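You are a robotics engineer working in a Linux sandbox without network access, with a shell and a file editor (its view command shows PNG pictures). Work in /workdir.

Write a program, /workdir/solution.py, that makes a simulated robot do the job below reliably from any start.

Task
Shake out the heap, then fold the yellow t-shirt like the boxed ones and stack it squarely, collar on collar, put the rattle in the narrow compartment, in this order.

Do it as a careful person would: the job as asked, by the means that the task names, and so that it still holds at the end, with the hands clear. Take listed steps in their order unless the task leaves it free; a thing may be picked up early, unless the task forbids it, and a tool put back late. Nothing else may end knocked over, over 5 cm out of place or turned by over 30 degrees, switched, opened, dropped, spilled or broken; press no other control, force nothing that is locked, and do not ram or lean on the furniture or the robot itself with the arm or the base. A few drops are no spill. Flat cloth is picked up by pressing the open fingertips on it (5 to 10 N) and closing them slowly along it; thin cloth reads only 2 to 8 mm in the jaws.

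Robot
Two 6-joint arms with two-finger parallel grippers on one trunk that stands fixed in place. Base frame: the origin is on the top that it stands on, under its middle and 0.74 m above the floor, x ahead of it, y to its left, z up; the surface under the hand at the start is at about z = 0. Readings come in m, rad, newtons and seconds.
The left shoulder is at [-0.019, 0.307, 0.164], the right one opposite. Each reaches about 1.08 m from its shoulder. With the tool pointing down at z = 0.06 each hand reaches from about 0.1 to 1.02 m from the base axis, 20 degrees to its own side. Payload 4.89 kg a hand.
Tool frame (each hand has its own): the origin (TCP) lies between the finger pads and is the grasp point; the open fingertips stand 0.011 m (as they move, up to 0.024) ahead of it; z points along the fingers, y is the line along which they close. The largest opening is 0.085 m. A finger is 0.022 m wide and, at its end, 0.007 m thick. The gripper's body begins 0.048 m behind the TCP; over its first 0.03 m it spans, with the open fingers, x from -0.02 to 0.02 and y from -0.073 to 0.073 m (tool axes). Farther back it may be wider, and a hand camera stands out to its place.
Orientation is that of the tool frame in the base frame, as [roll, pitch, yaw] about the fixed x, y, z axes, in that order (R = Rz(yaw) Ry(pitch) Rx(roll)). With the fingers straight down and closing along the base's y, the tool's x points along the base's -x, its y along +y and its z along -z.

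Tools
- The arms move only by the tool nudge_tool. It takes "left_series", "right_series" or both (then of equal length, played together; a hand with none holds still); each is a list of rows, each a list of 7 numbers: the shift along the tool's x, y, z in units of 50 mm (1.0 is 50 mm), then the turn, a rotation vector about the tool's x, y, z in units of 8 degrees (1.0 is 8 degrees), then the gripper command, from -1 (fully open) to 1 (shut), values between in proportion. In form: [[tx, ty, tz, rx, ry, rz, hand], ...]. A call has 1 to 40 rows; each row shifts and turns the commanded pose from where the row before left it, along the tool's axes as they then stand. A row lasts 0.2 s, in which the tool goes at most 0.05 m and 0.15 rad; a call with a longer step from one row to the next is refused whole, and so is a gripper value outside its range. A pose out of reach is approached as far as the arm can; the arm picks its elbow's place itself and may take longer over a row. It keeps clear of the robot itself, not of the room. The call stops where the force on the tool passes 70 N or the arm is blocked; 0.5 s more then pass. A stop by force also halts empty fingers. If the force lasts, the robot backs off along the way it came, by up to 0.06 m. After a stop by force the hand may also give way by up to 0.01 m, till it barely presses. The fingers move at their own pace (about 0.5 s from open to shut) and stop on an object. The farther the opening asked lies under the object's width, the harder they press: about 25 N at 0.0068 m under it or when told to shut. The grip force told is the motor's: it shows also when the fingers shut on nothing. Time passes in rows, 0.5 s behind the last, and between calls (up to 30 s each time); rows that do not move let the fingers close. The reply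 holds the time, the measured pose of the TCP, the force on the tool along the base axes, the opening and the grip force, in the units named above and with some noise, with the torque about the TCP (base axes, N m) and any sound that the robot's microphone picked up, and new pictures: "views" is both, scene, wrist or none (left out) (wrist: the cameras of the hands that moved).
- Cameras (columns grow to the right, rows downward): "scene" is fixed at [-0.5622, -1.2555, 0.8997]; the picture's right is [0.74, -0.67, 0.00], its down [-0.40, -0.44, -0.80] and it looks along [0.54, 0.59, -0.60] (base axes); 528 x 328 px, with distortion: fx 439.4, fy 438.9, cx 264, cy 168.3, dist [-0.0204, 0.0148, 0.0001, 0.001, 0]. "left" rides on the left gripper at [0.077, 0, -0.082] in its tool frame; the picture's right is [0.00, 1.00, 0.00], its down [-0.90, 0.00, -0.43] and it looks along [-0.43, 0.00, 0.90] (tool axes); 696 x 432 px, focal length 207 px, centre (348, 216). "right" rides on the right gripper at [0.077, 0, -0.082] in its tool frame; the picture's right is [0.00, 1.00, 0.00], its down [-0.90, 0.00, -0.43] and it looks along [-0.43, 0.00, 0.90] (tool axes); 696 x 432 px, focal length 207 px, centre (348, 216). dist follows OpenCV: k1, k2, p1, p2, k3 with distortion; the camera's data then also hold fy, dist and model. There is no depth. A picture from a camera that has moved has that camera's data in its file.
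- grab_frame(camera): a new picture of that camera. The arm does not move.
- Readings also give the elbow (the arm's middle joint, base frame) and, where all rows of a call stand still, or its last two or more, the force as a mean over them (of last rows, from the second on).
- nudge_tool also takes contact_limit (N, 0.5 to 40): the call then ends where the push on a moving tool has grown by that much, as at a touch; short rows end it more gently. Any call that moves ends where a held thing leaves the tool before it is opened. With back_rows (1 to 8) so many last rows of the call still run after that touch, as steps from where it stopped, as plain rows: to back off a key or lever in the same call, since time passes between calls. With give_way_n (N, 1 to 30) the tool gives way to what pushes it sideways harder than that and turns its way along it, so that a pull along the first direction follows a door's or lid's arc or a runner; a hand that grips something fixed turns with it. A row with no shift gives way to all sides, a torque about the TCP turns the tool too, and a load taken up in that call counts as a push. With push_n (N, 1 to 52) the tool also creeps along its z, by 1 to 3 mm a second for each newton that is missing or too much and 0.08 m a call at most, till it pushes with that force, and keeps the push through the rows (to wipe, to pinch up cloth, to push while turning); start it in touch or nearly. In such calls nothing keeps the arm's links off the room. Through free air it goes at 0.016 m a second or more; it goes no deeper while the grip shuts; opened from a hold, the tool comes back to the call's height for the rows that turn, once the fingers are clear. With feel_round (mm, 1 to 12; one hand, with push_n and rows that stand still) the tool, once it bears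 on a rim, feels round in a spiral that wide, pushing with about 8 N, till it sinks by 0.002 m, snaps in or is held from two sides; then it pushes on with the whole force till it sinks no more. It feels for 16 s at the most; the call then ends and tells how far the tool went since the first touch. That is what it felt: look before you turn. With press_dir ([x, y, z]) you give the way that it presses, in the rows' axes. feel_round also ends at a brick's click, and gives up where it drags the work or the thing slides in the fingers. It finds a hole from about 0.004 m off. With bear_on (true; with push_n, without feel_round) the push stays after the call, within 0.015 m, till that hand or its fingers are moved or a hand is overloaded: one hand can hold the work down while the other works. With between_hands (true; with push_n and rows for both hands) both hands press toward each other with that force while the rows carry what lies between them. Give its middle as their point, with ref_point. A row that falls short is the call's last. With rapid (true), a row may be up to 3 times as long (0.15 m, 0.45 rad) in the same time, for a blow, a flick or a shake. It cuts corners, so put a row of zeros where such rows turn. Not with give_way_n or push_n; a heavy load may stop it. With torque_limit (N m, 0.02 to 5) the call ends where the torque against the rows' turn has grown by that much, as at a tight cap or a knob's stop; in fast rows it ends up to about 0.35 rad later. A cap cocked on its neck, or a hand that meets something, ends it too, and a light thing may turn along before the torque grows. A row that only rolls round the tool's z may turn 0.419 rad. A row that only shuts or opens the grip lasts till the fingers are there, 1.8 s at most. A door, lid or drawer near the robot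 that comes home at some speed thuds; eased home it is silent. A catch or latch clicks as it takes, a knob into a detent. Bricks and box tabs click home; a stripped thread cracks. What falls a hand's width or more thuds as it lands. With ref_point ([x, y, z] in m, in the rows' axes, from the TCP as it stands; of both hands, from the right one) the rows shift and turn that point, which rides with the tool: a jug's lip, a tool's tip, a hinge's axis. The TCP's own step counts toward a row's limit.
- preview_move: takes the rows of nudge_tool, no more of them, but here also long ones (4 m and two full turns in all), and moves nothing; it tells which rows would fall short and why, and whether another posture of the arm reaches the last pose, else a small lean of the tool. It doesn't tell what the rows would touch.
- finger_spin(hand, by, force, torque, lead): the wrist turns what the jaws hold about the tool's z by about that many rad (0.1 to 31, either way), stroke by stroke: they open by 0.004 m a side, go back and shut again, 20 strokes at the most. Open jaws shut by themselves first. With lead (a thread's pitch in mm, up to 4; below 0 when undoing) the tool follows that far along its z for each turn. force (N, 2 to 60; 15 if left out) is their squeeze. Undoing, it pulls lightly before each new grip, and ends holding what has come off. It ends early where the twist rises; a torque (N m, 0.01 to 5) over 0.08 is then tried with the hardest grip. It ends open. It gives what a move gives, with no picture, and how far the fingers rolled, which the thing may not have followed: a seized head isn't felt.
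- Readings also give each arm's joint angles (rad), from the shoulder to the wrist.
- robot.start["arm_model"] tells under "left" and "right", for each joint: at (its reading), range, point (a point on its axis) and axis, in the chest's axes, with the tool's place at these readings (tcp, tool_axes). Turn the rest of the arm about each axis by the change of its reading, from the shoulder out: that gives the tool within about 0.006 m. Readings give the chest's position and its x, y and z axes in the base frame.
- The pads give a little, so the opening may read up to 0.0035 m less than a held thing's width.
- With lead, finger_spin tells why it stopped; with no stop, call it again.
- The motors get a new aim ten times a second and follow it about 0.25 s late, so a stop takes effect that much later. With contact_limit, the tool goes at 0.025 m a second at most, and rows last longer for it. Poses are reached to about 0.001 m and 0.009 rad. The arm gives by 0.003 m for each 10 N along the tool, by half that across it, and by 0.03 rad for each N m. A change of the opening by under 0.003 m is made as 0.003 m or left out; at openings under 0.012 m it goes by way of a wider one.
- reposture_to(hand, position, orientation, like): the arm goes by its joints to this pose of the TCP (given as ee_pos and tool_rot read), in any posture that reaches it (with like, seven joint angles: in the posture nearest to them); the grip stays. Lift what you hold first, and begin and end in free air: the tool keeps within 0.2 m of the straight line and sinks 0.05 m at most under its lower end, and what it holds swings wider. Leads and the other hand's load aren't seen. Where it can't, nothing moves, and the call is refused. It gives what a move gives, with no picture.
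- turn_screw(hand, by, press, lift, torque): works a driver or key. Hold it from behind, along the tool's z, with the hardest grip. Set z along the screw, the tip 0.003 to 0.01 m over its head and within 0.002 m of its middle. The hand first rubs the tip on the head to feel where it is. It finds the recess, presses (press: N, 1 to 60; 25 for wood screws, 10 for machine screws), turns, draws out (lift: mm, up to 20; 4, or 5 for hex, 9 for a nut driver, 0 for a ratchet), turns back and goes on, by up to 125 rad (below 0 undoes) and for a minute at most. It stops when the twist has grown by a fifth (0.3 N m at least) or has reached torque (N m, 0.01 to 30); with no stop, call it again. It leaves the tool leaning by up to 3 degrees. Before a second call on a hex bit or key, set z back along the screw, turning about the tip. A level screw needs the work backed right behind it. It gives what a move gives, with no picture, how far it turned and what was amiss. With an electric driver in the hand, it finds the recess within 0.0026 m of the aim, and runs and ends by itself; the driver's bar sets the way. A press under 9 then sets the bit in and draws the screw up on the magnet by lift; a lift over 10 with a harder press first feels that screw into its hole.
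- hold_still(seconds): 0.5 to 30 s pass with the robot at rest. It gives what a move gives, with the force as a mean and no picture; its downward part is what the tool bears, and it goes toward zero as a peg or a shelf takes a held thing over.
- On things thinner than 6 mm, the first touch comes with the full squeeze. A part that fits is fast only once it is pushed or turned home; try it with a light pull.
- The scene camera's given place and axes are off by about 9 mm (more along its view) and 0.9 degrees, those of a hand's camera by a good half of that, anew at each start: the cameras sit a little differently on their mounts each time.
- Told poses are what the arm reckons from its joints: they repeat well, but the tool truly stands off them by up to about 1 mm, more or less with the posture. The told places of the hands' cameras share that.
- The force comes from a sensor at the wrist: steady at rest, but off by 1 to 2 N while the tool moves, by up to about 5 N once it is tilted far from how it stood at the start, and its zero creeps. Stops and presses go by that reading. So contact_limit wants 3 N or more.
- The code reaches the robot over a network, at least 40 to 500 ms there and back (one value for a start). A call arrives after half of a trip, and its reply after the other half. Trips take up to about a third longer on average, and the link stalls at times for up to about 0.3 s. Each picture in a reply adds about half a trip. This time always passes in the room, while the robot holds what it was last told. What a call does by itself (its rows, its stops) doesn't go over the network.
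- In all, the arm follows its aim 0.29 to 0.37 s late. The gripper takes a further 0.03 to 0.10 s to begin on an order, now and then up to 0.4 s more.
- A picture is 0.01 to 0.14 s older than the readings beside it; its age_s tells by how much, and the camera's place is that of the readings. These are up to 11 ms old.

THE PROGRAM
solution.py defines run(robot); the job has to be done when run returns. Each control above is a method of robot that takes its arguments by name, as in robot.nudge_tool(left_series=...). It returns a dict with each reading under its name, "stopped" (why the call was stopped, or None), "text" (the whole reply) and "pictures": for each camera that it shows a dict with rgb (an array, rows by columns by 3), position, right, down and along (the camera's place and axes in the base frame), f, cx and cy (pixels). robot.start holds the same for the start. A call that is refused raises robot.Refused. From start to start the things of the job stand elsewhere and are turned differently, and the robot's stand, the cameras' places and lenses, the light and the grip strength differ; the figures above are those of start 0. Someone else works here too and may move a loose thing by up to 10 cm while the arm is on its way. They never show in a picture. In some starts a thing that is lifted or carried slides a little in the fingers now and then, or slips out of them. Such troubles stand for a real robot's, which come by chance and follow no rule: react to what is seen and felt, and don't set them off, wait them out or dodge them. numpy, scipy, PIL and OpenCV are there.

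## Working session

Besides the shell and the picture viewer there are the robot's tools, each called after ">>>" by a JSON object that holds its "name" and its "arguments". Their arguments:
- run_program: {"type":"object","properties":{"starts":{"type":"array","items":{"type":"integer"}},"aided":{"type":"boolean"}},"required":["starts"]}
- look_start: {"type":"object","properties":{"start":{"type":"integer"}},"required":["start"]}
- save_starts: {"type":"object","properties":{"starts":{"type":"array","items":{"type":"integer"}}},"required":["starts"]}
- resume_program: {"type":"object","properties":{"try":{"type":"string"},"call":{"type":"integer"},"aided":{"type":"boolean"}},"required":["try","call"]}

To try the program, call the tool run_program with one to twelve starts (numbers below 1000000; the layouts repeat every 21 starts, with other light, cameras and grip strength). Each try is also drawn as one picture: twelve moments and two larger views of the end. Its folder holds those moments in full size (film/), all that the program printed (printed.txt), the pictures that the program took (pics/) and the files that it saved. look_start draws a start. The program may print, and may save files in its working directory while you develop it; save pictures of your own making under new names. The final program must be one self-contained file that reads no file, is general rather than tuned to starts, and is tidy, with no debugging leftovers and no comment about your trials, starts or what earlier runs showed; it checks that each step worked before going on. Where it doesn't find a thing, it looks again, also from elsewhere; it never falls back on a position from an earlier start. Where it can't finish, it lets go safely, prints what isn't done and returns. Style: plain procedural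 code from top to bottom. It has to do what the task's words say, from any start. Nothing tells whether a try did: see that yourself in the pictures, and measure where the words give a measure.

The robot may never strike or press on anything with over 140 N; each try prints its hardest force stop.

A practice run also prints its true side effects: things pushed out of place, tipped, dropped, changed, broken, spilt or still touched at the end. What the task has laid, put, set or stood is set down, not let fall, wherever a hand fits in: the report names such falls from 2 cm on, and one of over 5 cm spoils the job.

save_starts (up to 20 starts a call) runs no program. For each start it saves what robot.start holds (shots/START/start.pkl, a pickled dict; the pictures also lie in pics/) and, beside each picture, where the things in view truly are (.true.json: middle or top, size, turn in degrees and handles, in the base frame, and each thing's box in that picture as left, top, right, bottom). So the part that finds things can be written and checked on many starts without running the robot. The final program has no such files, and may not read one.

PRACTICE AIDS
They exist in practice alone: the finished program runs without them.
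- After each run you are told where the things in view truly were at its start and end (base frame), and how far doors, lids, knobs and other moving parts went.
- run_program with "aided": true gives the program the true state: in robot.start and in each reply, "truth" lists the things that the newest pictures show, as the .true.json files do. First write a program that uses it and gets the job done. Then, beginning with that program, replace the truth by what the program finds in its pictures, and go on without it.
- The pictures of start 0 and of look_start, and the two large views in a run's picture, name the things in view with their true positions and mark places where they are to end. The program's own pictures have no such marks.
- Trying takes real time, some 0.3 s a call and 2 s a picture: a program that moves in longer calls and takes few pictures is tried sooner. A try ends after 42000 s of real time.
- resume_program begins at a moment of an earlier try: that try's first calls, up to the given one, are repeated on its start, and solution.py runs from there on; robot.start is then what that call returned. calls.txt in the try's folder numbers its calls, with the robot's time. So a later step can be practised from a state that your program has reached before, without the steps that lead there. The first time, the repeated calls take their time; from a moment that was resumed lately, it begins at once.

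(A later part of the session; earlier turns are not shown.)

View /workdir/v/a.png

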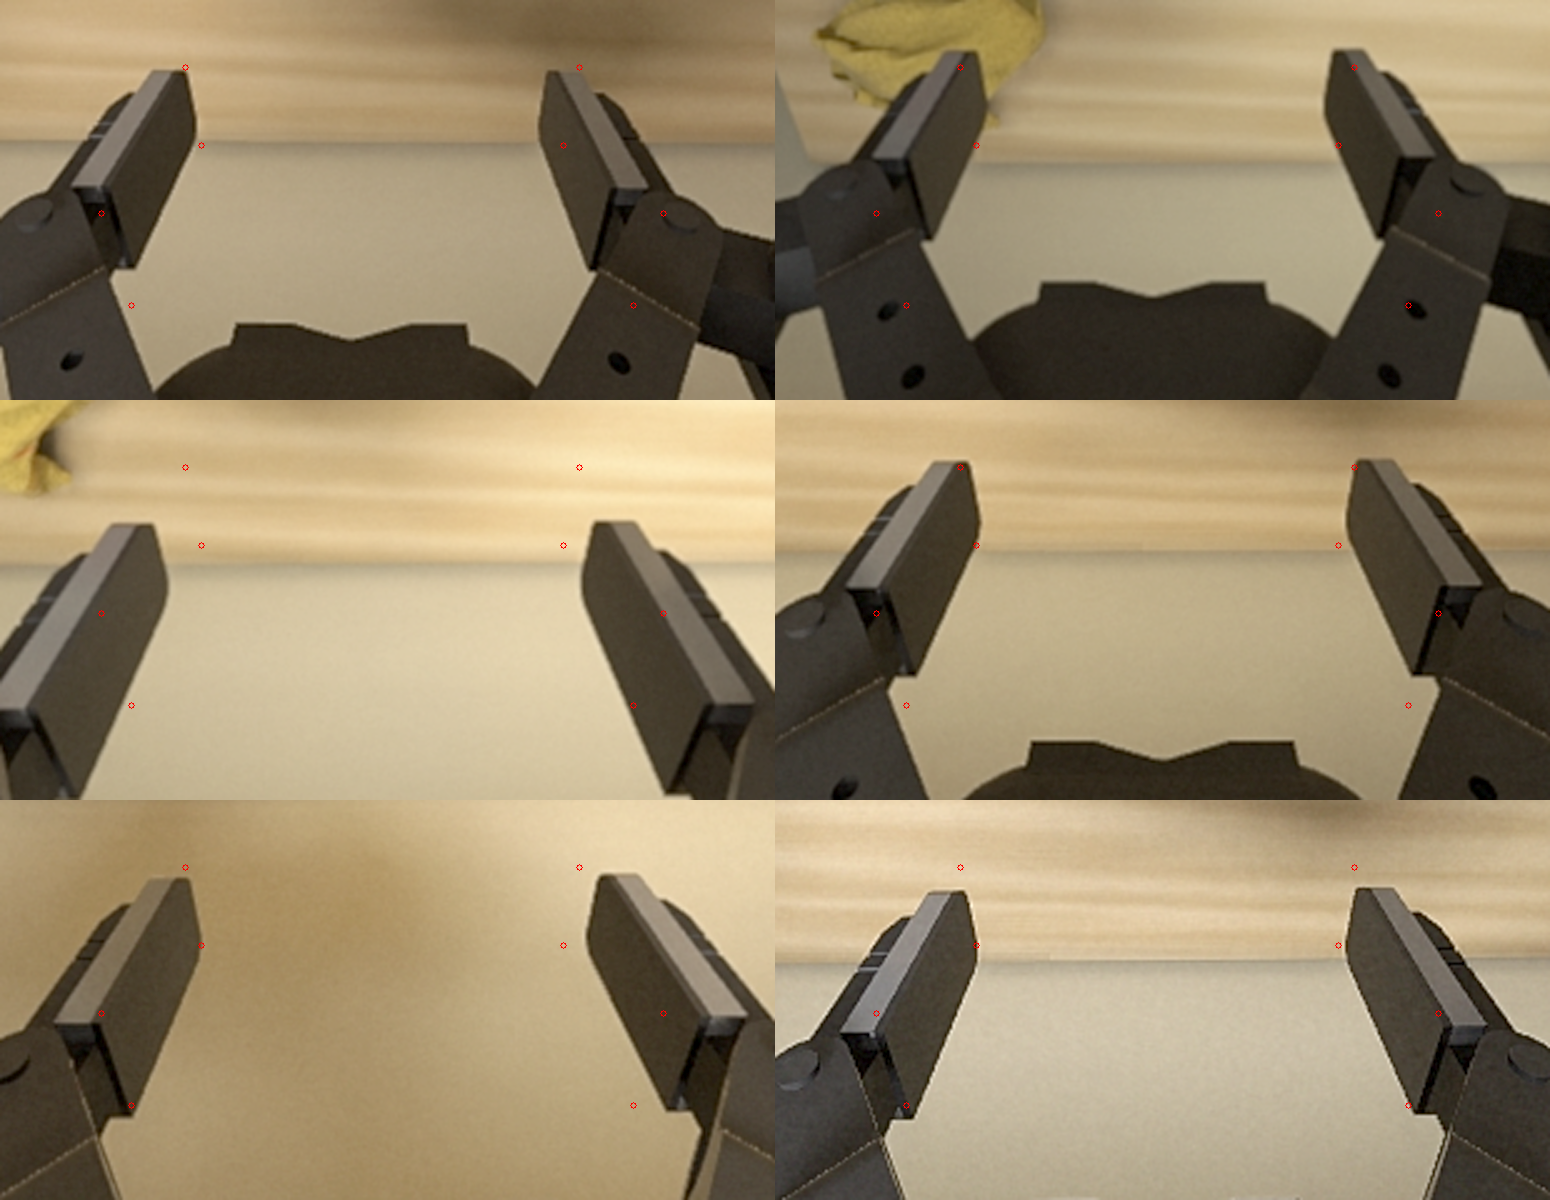

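View /workdir/v/b.png

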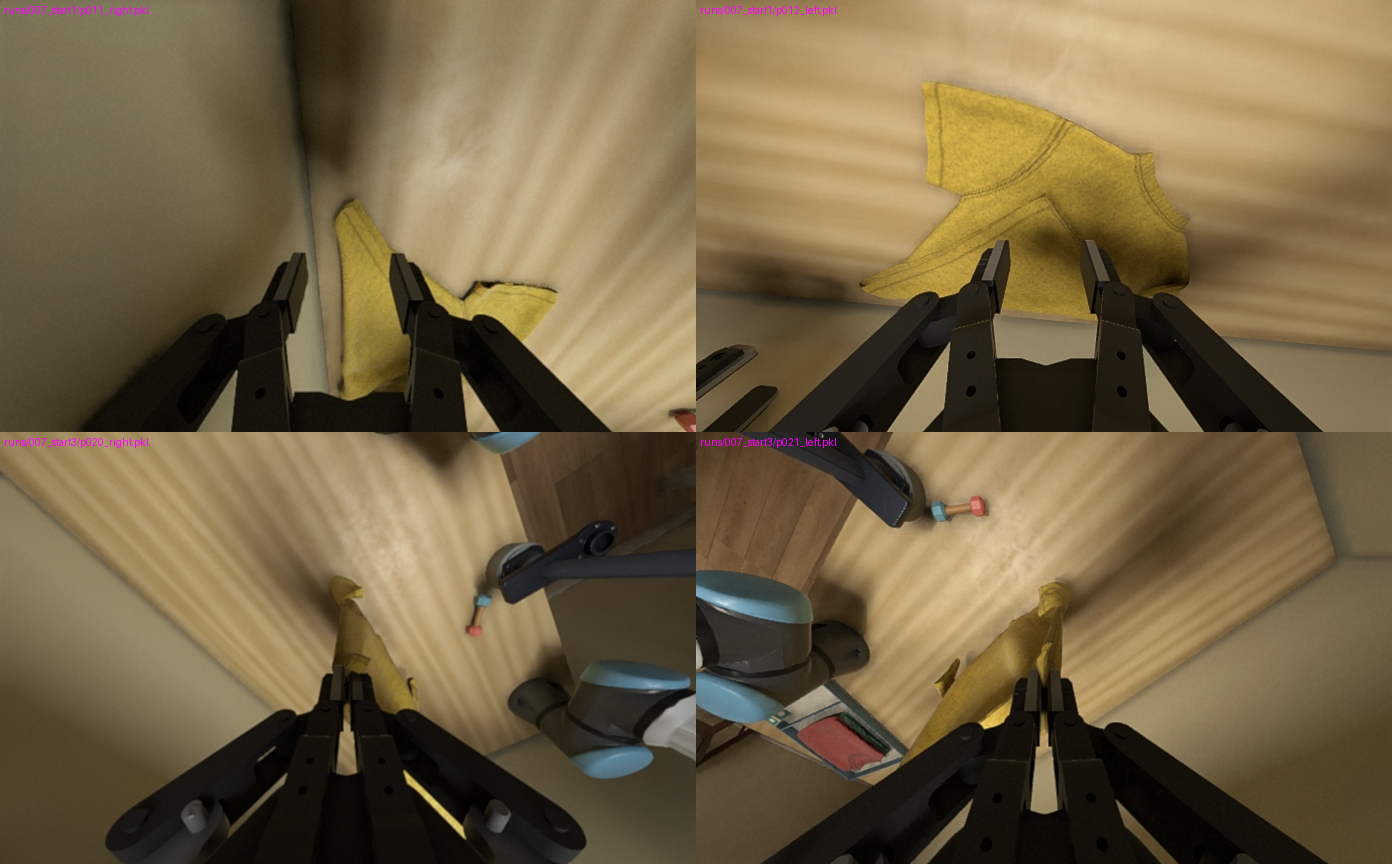

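```bash
cd /workdir; ls; ls dev runs v; cat dev/base.py
```

```text
dev
pics
runs
shots
solution.py
start0
v
dev:
base.py
e1.py
e2.py
e3.py
e4.py
fake.py
geo.py
kin.py
lib0.py
ov.py
sheet.py
ws.py

runs:
002_start1
003_start0
004_start0
005_start0
005_start1
005_start2
005_start4
006_start0
006_start1
006_start10
006_start11
006_start2
006_start3
006_start4
006_start5
006_start6
006_start7
006_start8
006_start9
007_start0
007_start1
007_start2
007_start3
007_start4
007_start5

v:
a.png
b.png
r.png
scenes0.png
scenes1.png
import time, pickle
import numpy as np, cv2
from scipy.spatial.transform import Rotation as Rot

HANDS = ("left", "right")
SIDE = {"left": 1, "right": -1}
S = {}
JOINTS = [0, 1, 3, 4, 5, 6]
WALL_X, WALL_Y, SHELF_X, SHELF_Z = 0.735, 0.58, 0.51, 0.675
np.set_printoptions(precision=3, suppress=True, linewidth=200)


def print(*a, flush=True):
    with open("log.txt", "a") as f:
        f.write(" ".join(str(x) for x in a) + "\n")


def turn(axis, angle):
    x, y, z = axis
    k = np.array([[0, -z, y], [z, 0, -x], [-y, x, 0]])
    return np.eye(3) + np.sin(angle) * k + (1 - np.cos(angle)) * k @ k


def down(yaw=0.0, tilt=0.0, roll=0.0):
    """Tool axes: fingers down, camera on the -x side; turned by yaw, fingers leaned to +x by tilt (degrees)."""
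    y, t, r = np.radians([yaw, tilt, roll])
    return turn((0, 0, 1), y) @ turn((0, 1, 0), -t) @ turn((1, 0, 0), r) @ np.diag([-1.0, 1.0, -1.0])


def G(w):
    return float(np.clip(1 - 2 * w / 0.085, -1, 1))


def unit(v):
    v = np.asarray(v, float)
    return v / (np.linalg.norm(v) + 1e-12)


def heading(v):
    return float(np.degrees(np.arctan2(v[1], v[0])))


def wrap(a, period=360.0):
    return (a + period / 2) % period - period / 2


def along(a):
    return np.array([np.cos(np.radians(a)), np.sin(np.radians(a))])


def fk(h, q):
    m = S["model"][h]
    R, t, P, A = np.eye(3), np.array(S["chest"]), [], []
    for j in JOINTS:
        p, a = R @ m["point"][j] + t, unit(R @ m["axis"][j])
        P.append(p), A.append(a)
        Q = turn(a, q[j] - m["at"][j])
        R, t = Q @ R, Q @ (t - p) + p
    return np.array(P), np.array(A), R @ m["tcp"] + t, R @ np.array(m["tool_axes"]).T


def ik(h, q, p, R):
    q = np.array(q, float)
    for _ in range(25):
        P, A, t, T = fk(h, q)
        e = np.r_[p - t, cv2.Rodrigues(R @ T.T)[0].ravel()]
        if np.abs(e).max() < 1e-3:
            break
        Jm = np.vstack([np.cross(A, t - P).T, A.T])
        d = Jm.T @ np.linalg.solve(Jm @ Jm.T + 1e-5 * np.eye(6), e)
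        q[JOINTS] += d * min(1, 0.4 / np.abs(d).max())
    lim = np.array(S["model"][h]["range"])[JOINTS]
    ok = np.abs(e).max() < 1e-3 and np.all(q[JOINTS] > lim[:, 0] + 0.03) and np.all(q[JOINTS] < lim[:, 1] - 0.03)
    return q, ok


def balls(h, q):
    """The arm's links as balls (x, y, z, radius)."""
    P, A, t, T = fk(h, q)
    across = unit(P[4] - P[3])
    elbow_in = P[2] + across * ((P[3] - P[2]) @ across)
    wrist_axis = unit(P[5] - P[4])
    out = [(*P[1], 0.085), (*P[2], 0.08), (*elbow_in, 0.065)]
    out += [(*(P[1] + (P[2] - P[1]) * s), 0.06) for s in (0.25, 0.5, 0.75)]
    out += [(*(elbow_in + (P[3] - elbow_in) * s), 0.048) for s in (0.2, 0.4, 0.6, 0.8)]
    out += [(*(P[3] - across * 0.015), 0.055), (*((P[3] + P[4]) / 2), 0.045), (*(P[4] - wrist_axis * 0.015), 0.055)]
    out += [(*(t - T[:, 2] * d), r) for d, r in ((0.255, 0.055), (0.19, 0.045), (0.13, 0.045))]
    out += [(*(t + T @ v), r) for v, r in (((0.085, 0, -0.10), 0.028), ((0, 0.04, -0.07), 0.03), ((0, -0.04, -0.07), 0.03))]
    return np.array(out)


def room_gap(b):
    c, r = b[:, :3], b[:, 3]
    shelf = np.linalg.norm(np.maximum(np.c_[SHELF_X - c[:, 0], SHELF_Z - c[:, 2], -0.85 - c[:, 1]], 0), axis=1)
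    return float((np.min([WALL_X - c[:, 0], WALL_Y - c[:, 1], shelf, c[:, 2] + 0.01], axis=0) - r).min())


def arm_gap(a, b):
    return float((np.linalg.norm(a[:, None, :3] - b[None, :, :3], axis=2) - a[:, None, 3] - b[None, :, 3]).min())


def clearance(poses, every=1):
    """Least room that a planned motion leaves to the walls, the shelf and the other arm; negative if it can't be done."""
    q = {h: S[h + "_q"] for h in HANDS}
    b = {h: balls(h, q[h]) for h in HANDS}
    n, least, why = len(next(iter(poses.values()))), 1.0, ""
    for i in sorted(set(range(every - 1, n, every)) | {n - 1}):
        for h in poses:
            q[h], ok = ik(h, q[h], *poses[h][i][:2])
            if not ok:
                S["why"] = "reach %s row %d %s" % (h, i, q[h])
                return -1.0
            b[h] = balls(h, q[h])
            g = room_gap(b[h])
            if g < least: least, why = g, "room %s row %d" % (h, i)
        g = arm_gap(b["left"], b["right"]) - 0.01
        if g < least: least, why = g, "arms row %d" % i
    S["why"], S["q_end"] = why, q
    return least


def note(r):
    S["last"] = r
    S["t"] = r.get("t", S.get("t", 0))
    for h in HANDS:
        if h + "_ee_pos" in r:
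            S[h + "_p"] = np.array(r[h + "_ee_pos"], float)
            S[h + "_R"] = Rot.from_euler("xyz", r[h + "_tool_rot"]).as_matrix()
            S[h + "_q"] = np.array(r[h + "_joint angles"], float)
    if r.get("truth"):
        S["truth"] = r["truth"]
    return r


def begin(robot):
    S["robot"] = robot
    S["model"] = robot.start.get("arm_model") or pickle.load(open("/workdir/shots/0/start.pkl", "rb"))["arm_model"]
    S["chest"] = robot.start.get("chest position", [0, 0, 0.164])
    note(robot.start)
    S["n"] = 0
    for h in HANDS:
        w = robot.start[h + "_width"]
        S[h + "_g"] = 1.0 if robot.start[h + "_finger_force"] > 8 else G(w)


def rows_for(h, poses):
    p, R = S[h + "_p"], S[h + "_R"]
    rows = []
    for q, Q, g in poses:
        rows.append([*(R.T @ (q - p) / 0.05), *(cv2.Rodrigues(R.T @ Q)[0].ravel() / np.radians(8)), g])
        p, R = q, Q
    return [[float(v) for v in r] for r in rows]


def plan(paths, step=0.048, spin=0.14):
    """Rows of (place, axes, grip) through waypoints (place, axes, grip, step); what is None or left out stays."""
    n = max(len(v) for v in paths.values())
    paths = {h: list(v) + [()] * (n - len(v)) for h, v in paths.items()}
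    cur = {h: (S[h + "_p"], S[h + "_R"], S[h + "_g"]) for h in paths}
    out = {h: [] for h in paths}
    for i in range(n):
        nxt, k = {}, 1
        for h in paths:
            w = tuple(paths[h][i]) + (None,) * 4
            p, R, g = cur[h]
            nxt[h] = (p if w[0] is None else np.array(w[0], float), R if w[1] is None else w[1], g if w[2] is None else w[2])
            k = max(k, int(np.ceil(np.linalg.norm(nxt[h][0] - p) / (w[3] or step) - 1e-6)),
                    int(np.ceil(np.linalg.norm(cv2.Rodrigues(R.T @ nxt[h][1])[0]) / spin - 1e-6)))
        for h in paths:
            (p, R, g), (q, Q, g2) = cur[h], nxt[h]
            v = cv2.Rodrigues(R.T @ Q)[0]
            for t in np.arange(1, k + 1) / k:
                out[h].append((p + (q - p) * t, R @ cv2.Rodrigues(v * t)[0], g + (g2 - g) * t))
        cur = nxt
    return out


def move(paths, step=0.048, spin=0.14, views="none", check=True, **kw):
    poses = plan(paths, step, spin)
    n = len(next(iter(poses.values())))
    if check:
        c = clearance(poses, 3)
        if c < 0.01:
            print("CLEARANCE %.3f %s" % (c, S["why"]))
    for a in range(0, n, 40):
        args = {h + "_series": rows_for(h, poses[h][a:a + 40]) for h in poses}
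        t0, s0 = time.time(), S["t"]
        r = note(S["robot"].nudge_tool(views=views if a + 40 >= n else "none", **args, **kw))
        for h in poses:
            S[h + "_g"] = poses[h][a:a + 40][-1][2]
        print("move", len(next(iter(args.values()))), "rows t=%.1f dt=%.1f real %.0f" % (r["t"], r["t"] - s0, time.time() - t0), r["stopped"] or "",
              *["%s %s e=%.3f w=%.4f F=%s" % (h[0], S[h + "_p"], np.linalg.norm(S[h + "_p"] - poses[h][a:a + 40][-1][0]), r[h + "_width"], r[h + "_force"]) for h in poses], flush=True)
        if r["stopped"]:
            print("   ", r["text"].split("\n")[-1])
            break
    for cam, p in (r.get("pictures") or {}).items():
        keep(p, cam)
    return r


def keep(p, name):
    S["n"] += 1
    pickle.dump({"pic": p, "truth": S["last"].get("truth"), "state": {k: v for k, v in S.items() if k not in ("robot", "last", "model")}}, open("p%03d_%s.pkl" % (S["n"], name), "wb"))


def shot(cam, name=None):
    r = note(S["robot"].grab_frame(camera=cam))
    keep(r["pictures"][cam], name or cam)
    return r["pictures"][cam]


def tee():
    for t in S.get("truth") or []:
        if t["name"].startswith("yellow"): return t


def tr():
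    t = tee()
    if t: print("   TRUTH", {k: v for k, v in t.items() if k not in ("name", "box", "corners")})


# ---------------------------------------------------------------- pictures
def project(pic, pts):
    d = np.asarray(pts, float) - pic["position"]
    z = d @ pic["along"]
    z = np.where(z > 1e-3, z, np.nan)
    return np.stack([pic["cx"] + pic["f"] * (d @ pic["right"]) / z, pic["cy"] + pic.get("fy", pic["f"]) * (d @ pic["down"]) / z], -1)


def on_plane(pic, uv, z):
    uv = np.asarray(uv, float)
    d = pic["along"] + (uv[..., :1] - pic["cx"]) / pic["f"] * pic["right"] + (uv[..., 1:] - pic["cy"]) / pic.get("fy", pic["f"]) * pic["down"]
    return pic["position"] + d * ((z - pic["position"][2]) / d[..., 2:])


def yellowness(rgb):
    a = np.log(cv2.GaussianBlur(rgb.astype(np.float32), (0, 0), 0.7) + 6)
    return 2 * a[..., 1] - a[..., 2] - a[..., 0]


X0, Y0, X1, Y1, PX = 0.05, -0.60, 0.76, 0.50, 0.001


def ortho(pic, img, z=0.005, box=None, px=PX, fill=0):
    """The picture as seen from straight above: rows run along x, columns along y."""
    x0, y0, x1, y1 = box or (X0, Y0, X1, Y1)
    x, y = np.meshgrid(np.arange(x0, x1, px), np.arange(y0, y1, px), indexing="ij")
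    uv = np.nan_to_num(project(pic, np.stack([x, y, np.full_like(x, z)], -1)), nan=-10).astype(np.float32)
    return cv2.remap(img, uv[..., 0], uv[..., 1], cv2.INTER_CUBIC, borderValue=fill)


def cloth_mask(pic):
    f = yellowness(pic["rgb"])
    lit = cv2.GaussianBlur(pic["rgb"][..., 0], (0, 0), 1) > 45
    wood = np.median(f[lit])
    core = cv2.morphologyEx(((f > wood + 0.35) & lit & (pic["rgb"][..., 0] > pic["rgb"][..., 1])).astype(np.uint8), cv2.MORPH_OPEN, np.ones((3, 3)))
    n, lab, st, _ = cv2.connectedComponentsWithStats(core)
    if n < 2:
        return np.zeros(f.shape, np.uint8)
    core = lab == 1 + np.argmax(st[1:, 4])
    m = ((f > wood + 0.55 * (np.median(f[core]) - wood)) & lit).astype(np.uint8)
    n, lab = cv2.connectedComponents(m)
    m = (lab == np.bincount(lab[core & (lab > 0)]).argmax()).astype(np.uint8)
    c = max(cv2.findContours(m, cv2.RETR_EXTERNAL, cv2.CHAIN_APPROX_NONE)[0], key=len)
    return cv2.drawContours(m * 0, [c], -1, 1, -1)


def outline(pic, z=0.006):
    m = cloth_mask(pic)
    c = max(cv2.findContours(m, cv2.RETR_EXTERNAL, cv2.CHAIN_APPROX_NONE)[0], key=len)[:, 0]
    return on_plane(pic, c, z)[:, :2]
```

```bash
cd /workdir; cat dev/e4.py; cat dev/fake.py; cat dev/ov.py; cat dev/sheet.py
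```

```text
YC = -0.05
PARK = {"left": ((0.42, 0.28, 0.25), down(-20)), "right": ((0.42, -0.45, 0.25), down(20))}
def look(name):
    move({"left": [PARK["left"]], "right": [((0.47, YC, 0.33), down(0, -15), -1)]})
    p = shot("right", name); tr()
    return p

def pinch_rows(xy, R, w, z=0.021):
    rows = [((*xy, z + 0.025), R, G(w)), ((*xy, z), R, None, 0.014)]
    for i in range(1, 5):
        rows.append(((*xy, z + 0.0006 * i), R @ turn((0, 0, 1), 0.012 * (i % 2)), G(w * (1 - i / 4))))
    rows += [((*xy, z + 0.006), R, 1), ((*xy, z + 0.025), R, 1)]
    return rows

def pair(mid, ang, sep, z, rel, g=None, step=None, pitch=0):
    """Both hands on a line through mid; ang is the heading from the right hand to the left one."""
    return {h: ((*(np.array(mid) + SIDE[h] * along(ang) * sep / 2), z), turn((0, 1, 0), -np.radians(pitch)) @ down(ang - 90 + rel[h]), g, step) for h in HANDS}

def join(*ws):
    return {h: [w[h] for w in ws] for h in HANDS}

def two_hand(a, b, dirs, hang, maxsep, w=0.045):
    """a, b: pinch points; dirs: heading of the ridge at each."""
    best = None
    for (pl, dl), (pr, dr) in (((a, dirs[0]), (b, dirs[1])), ((b, dirs[1]), (a, dirs[0]))):
        ang = heading(pl - pr)
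        if not -25 < ang < 180 and not ang < -155: continue
        ang = ang % 360 if ang < -90 else ang
        rel = {"left": -30 + wrap(dl - ang - 60, 180), "right": 30 + wrap(dr - ang + 60, 180)}
        mid, sep = (pl + pr) / 2, np.linalg.norm(pl - pr)
        top = pair(mid, ang, sep, 0.14, rel, G(w))
        pre = {h: (top[h][0], down((ang - 90 + rel[h]) / 2)) for h in HANDS}
        s0 = min(sep, maxsep - 0.03)
        ws = [pre, top, pair(mid, ang, sep, 0.02, rel), pair((0.38, YC), (ang + 90) / 2, s0, 0.25, rel), pair((0.32, YC), 90, s0, hang + 0.04, rel)]
        c = clearance(plan(join(*ws)), 2)
        print("option", pl, pr, "ang %.0f" % ang, rel, "clear %.3f" % c, S["why"])
        c = min(c, 0.03) - abs(ang - 90) * 1e-5
        if best is None or c > best[0]: best = (c, pl, pr, ang, rel, ws, s0)
    c, pl, pr, ang, rel, ws, s0 = best
    if c < 0: raise RuntimeError("no plan")
    move({"right": [((*pr, 0.25), down(0))]})
    move(join(*ws[:2]), views="wrist")
    move({h: pinch_rows(p, ws[1][h][1], w)[:2] for h, p in (("left", pl), ("right", pr))}, check=False)
    r = move({h: pinch_rows(p, ws[1][h][1], w)[2:] + [ws[3][h], ws[4][h]] for h, p in (("left", pl), ("right", pr))}, check=False)
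    r = move(join(pair((0.32, YC), 90, maxsep, hang + 0.04, rel)), step=0.005, contact_limit=3.5, check=False)
    sep = np.linalg.norm(S["left_p"] - S["right_p"]) - 0.012
    print("sep", sep)
    hi, lo = pair((0.32, YC), 90, sep, hang + 0.14, rel), pair((0.32, YC), 90, sep, hang + 0.02, rel)
    move(join(hi, hi, lo, lo, hi, hi, lo, lo), step=0.149, rapid=True, views="both")
    tr()
    x1 = 0.64
    ws = [pair((0.22, YC), 90, sep, hang + 0.01, rel, pitch=-25), pair((x1 - 0.05, YC), 90, sep, 0.05, rel), pair((x1, YC), 90, sep, 0.03, rel, None, 0.025),
          pair((x1, YC), 90, sep, 0.033, rel, G(0.02)), pair((x1, YC), 90, sep, 0.036, rel, G(0.04)), pair((x1, YC), 90, sep, 0.045, rel, G(0.045)), pair((x1 - 0.04, YC), 90, sep, 0.16, rel)]
    move(join(*ws))

def tip_point(c, p, inset=0.02, r=0.05):
    p = c[np.argmin(np.linalg.norm(c - p, axis=1))]
    near = c[np.abs(np.linalg.norm(c - p, axis=1) - r) < 0.004]
    d = unit(near.mean(0) - p)
    return p + d * inset, heading(d)

def run(robot):
    print("T0", time.time())
    begin(robot)
    t = tee(); c = np.array(t["centre"][:2]); n = np.array(t["neck"][:2]) - c
    a = np.arctan2(n[1], n[0]) - np.arctan2(-0.008, 0.101)
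    v = [0.573, 0.552, 0.553, 0.579, 0.559, 0.52, 0.483, 0.504, 0.572, 0.548, 0.56, 0.545].index(round(c[0], 3))
    xy = c + turn((0, 0, 1), a)[:2, :2] @ (np.array((0.497, -0.597)) - [0.573, -0.659]); R = down(-38 + np.degrees(a))
    move({"left": [PARK["left"]], "right": [((min(c[0], 0.55), c[1], 0.2), down(0, -20), -1)]}, views="wrist")
    move({"right": [((*xy, 0.13), R, G(0.045))]}, views="wrist")
    P = np.array([0.40, -0.36, 0.47]); d = np.array([0, 0, 0.12])
    move({"right": pinch_rows(xy, R, 0.045) + [((0.42, xy[1] + 0.08, 0.3), R), (P, down(0))]})
    move({"right": [((0.42, 0.10, 0.05),), ((0.42, 0.16, 0.032),), ((0.42, 0.16, 0.035), None, G(0.02)), ((0.42, 0.16, 0.038), None, G(0.04)), ((0.42, 0.16, 0.045), None, G(0.045)), ((0.42, 0.1, 0.2),)], "left": [((0.42, 0.38, 0.25),)]})
    p = look("one")
    c = outline(p)
    D = np.linalg.norm(c[:, None] - c[None], axis=2); i, j = np.unravel_index(D.argmax(), D.shape)
    (a, da), (b, db) = tip_point(c, c[i]), tip_point(c, c[j])
    two_hand(a, b, (da, db), 0.33, 0.56)
    p = look("two")
    for k, which in enumerate([("S", "H"), ("H", "H"), ("S", "S")][v % 3]):
        oc = np.array(tee()["own_corners"])[:, :2]; c = outline(p); cen = np.array(tee()["centre"][:2])
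        pts = oc[2:] if which == "S" else oc[:2]
        g = []
        for q in pts:
            if np.linalg.norm(c - q, axis=1).min() < 0.02: g.append(tip_point(c, q))
            else: g.append((q, heading(cen - q)))
        print(which, g)
        if np.linalg.norm(g[0][0] - g[1][0]) < 0.13: print("too near"); break
        two_hand(g[0][0], g[1][0], (g[0][1], g[1][1]), 0.36 if which == "S" else 0.40, 0.54 if which == "S" else 0.36)
        p = look("k%d" % k)
    print("T1", time.time())
import sys, pickle, numpy as np, os
from scipy.spatial.transform import Rotation as Rot
class Fake:
    """Kinematics-only stand-in, for finding syntax and clearance faults."""
    class Refused(Exception): pass
    def __init__(s, ns, start, pics, truth):
        s.ns=ns; s.start=pickle.load(open(f'/workdir/shots/{start}/start.pkl','rb')); s.start['truth']=truth[0]; s.r=dict(s.start); s.pics=pics; s.truth=truth
    def nudge_tool(s, views='none', rapid=False, **kw):
        r=dict(s.r); r['pictures']={}
        for h in ('left','right'):
            rows=kw.get(h+'_series')
            if not rows: continue
            assert len(rows)<=40
            p=np.array(r[h+'_ee_pos']); R=Rot.from_euler('xyz',r[h+'_tool_rot']).as_matrix(); q=r[h+'_joint angles']
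            for w in rows:
                w=np.array(w); k=3 if rapid else 1
                assert np.linalg.norm(w[:3])<=k+1e-6 and np.linalg.norm(w[3:6])*np.radians(8)<=0.15*k+1e-6 and abs(w[6])<=1,w
                p=p+R@w[:3]*0.05; R=R@Rot.from_rotvec(w[3:6]*np.radians(8)).as_matrix(); q,ok=s.ns['ik'](h,q,p,R)
            r[h+'_ee_pos']=list(p); r[h+'_tool_rot']=list(Rot.from_matrix(R).as_euler('xyz')); r[h+'_joint angles']=list(q); r[h+'_width']=max(0.004,(1-w[6])/2*0.085); n=len(rows)
        r['t']+=0.2*n+0.8; s.r=r; return r
    def grab_frame(s,camera):
        r=dict(s.r); d=s.pics.pop(0) if len(s.pics)>1 else s.pics[0]; r['pictures']={camera:d['pic']}; r['truth']=d['truth']; return {k:r[k] for k in ('pictures','truth','text','stopped')}
if __name__=='__main__':
    import json
    ns={}; exec(open('/workdir/solution.py').read(),ns)
    os.makedirs('/tmp/f',exist_ok=True); os.chdir('/tmp/f'); os.system('rm -f /tmp/f/*')
    st=int(sys.argv[1])
    ns['run'](Fake(ns,st,[pickle.load(open('/workdir/'+f,'rb')) for f in sys.argv[2:]],[json.load(open(f'/workdir/shots/{st}/pics/000_scene.true.json'))['things']]))
import sys; sys.path.insert(0,'/workdir/dev')
from base import *
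from PIL import Image
# ov.py out cols px x0 y0 x1 y1 files
out,cols,px=sys.argv[1],int(sys.argv[2]),float(sys.argv[3]); box=tuple(map(float,sys.argv[4:8])); ims=[]
for f in sys.argv[8:]:
    d=pickle.load(open(f,'rb')); im=ortho(d['pic'],d['pic']['rgb'],0.006,box,px).copy()
    for t in d.get('truth') or []:
        if t['name'].startswith('yellow'):
            for q,c in zip(t['own_corners']+[t['neck']],[(0,0,255),(0,160,255),(255,0,0),(255,0,255),(0,200,0)]):
                cv2.circle(im,(int((q[1]-box[1])/px),int((q[0]-box[0])/px)),3,c,1)
    cv2.putText(im,'/'.join(f.split('/')[-2:])[:-4],(3,12),0,0.4,(0,0,160)); ims.append(im)
while len(ims)%cols: ims.append(ims[0]*0)
Image.fromarray(np.vstack([np.hstack(ims[i:i+cols]) for i in range(0,len(ims),cols)])).save(out)
import sys, glob, os
from PIL import Image, ImageDraw
# sheet.py out cols scale files...
out, cols, sc = sys.argv[1], int(sys.argv[2]), float(sys.argv[3])
fs = sys.argv[4:]
ims=[]
for f in fs:
    if f.endswith('.pkl'):
        import pickle
        im=Image.fromarray(pickle.load(open(f,'rb'))['pic']['rgb'])
    else: im=Image.open(f).convert('RGB')
    im=im.resize((int(im.width*sc),int(im.height*sc)),Image.LANCZOS)
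    ImageDraw.Draw(im).text((4,4),'/'.join(f.split('/')[-3:]),fill=(255,0,255)); ims.append(im)
w=max(i.width for i in ims); h=max(i.height for i in ims)
W=Image.new('RGB',(w*cols,h*((len(ims)+cols-1)//cols)))
for i,im in enumerate(ims): W.paste(im,((i%cols)*w,(i//cols)*h))
W.save(out)
```

```bash
cd /workdir; ls runs/007_start0 runs/007_start3; python dev/ov.py v/a.png 3 0.0015 0.1 -0.45 0.76 0.35 runs/007_start*/p010_two.pkl; python dev/ov.py v/b.png 3 0.0015 0.1 -0.45 0.76 0.35 runs/007_start*/p004_one.pkl; python dev/ov.py v/r.png 3 0.0015 0.1 -0.45 0.76 0.35 runs/007_start*/p*_k?.pkl
```

```text
runs/007_start0:
calls.txt
film
film.png
log.txt
p001_right.pkl
p002_left.pkl
p003_right.pkl
p004_one.pkl
p005_right.pkl
p006_left.pkl
p007_scene.pkl
p008_right.pkl
p009_left.pkl
p010_two.pkl
pics
printed.txt
solution.py

runs/007_start3:
calls.txt
film
film.png
log.txt
p001_right.pkl
p002_left.pkl
p003_right.pkl
p004_one.pkl
p005_right.pkl
p006_left.pkl
p007_scene.pkl
p008_right.pkl
p009_left.pkl
p010_two.pkl
p011_right.pkl
p012_left.pkl
p013_scene.pkl
p014_right.pkl
p015_left.pkl
p016_k0.pkl
p017_right.pkl
p018_left.pkl
p019_scene.pkl
p020_right.pkl
p021_left.pkl
p022_k1.pkl
pics
printed.txt
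solution.py
```

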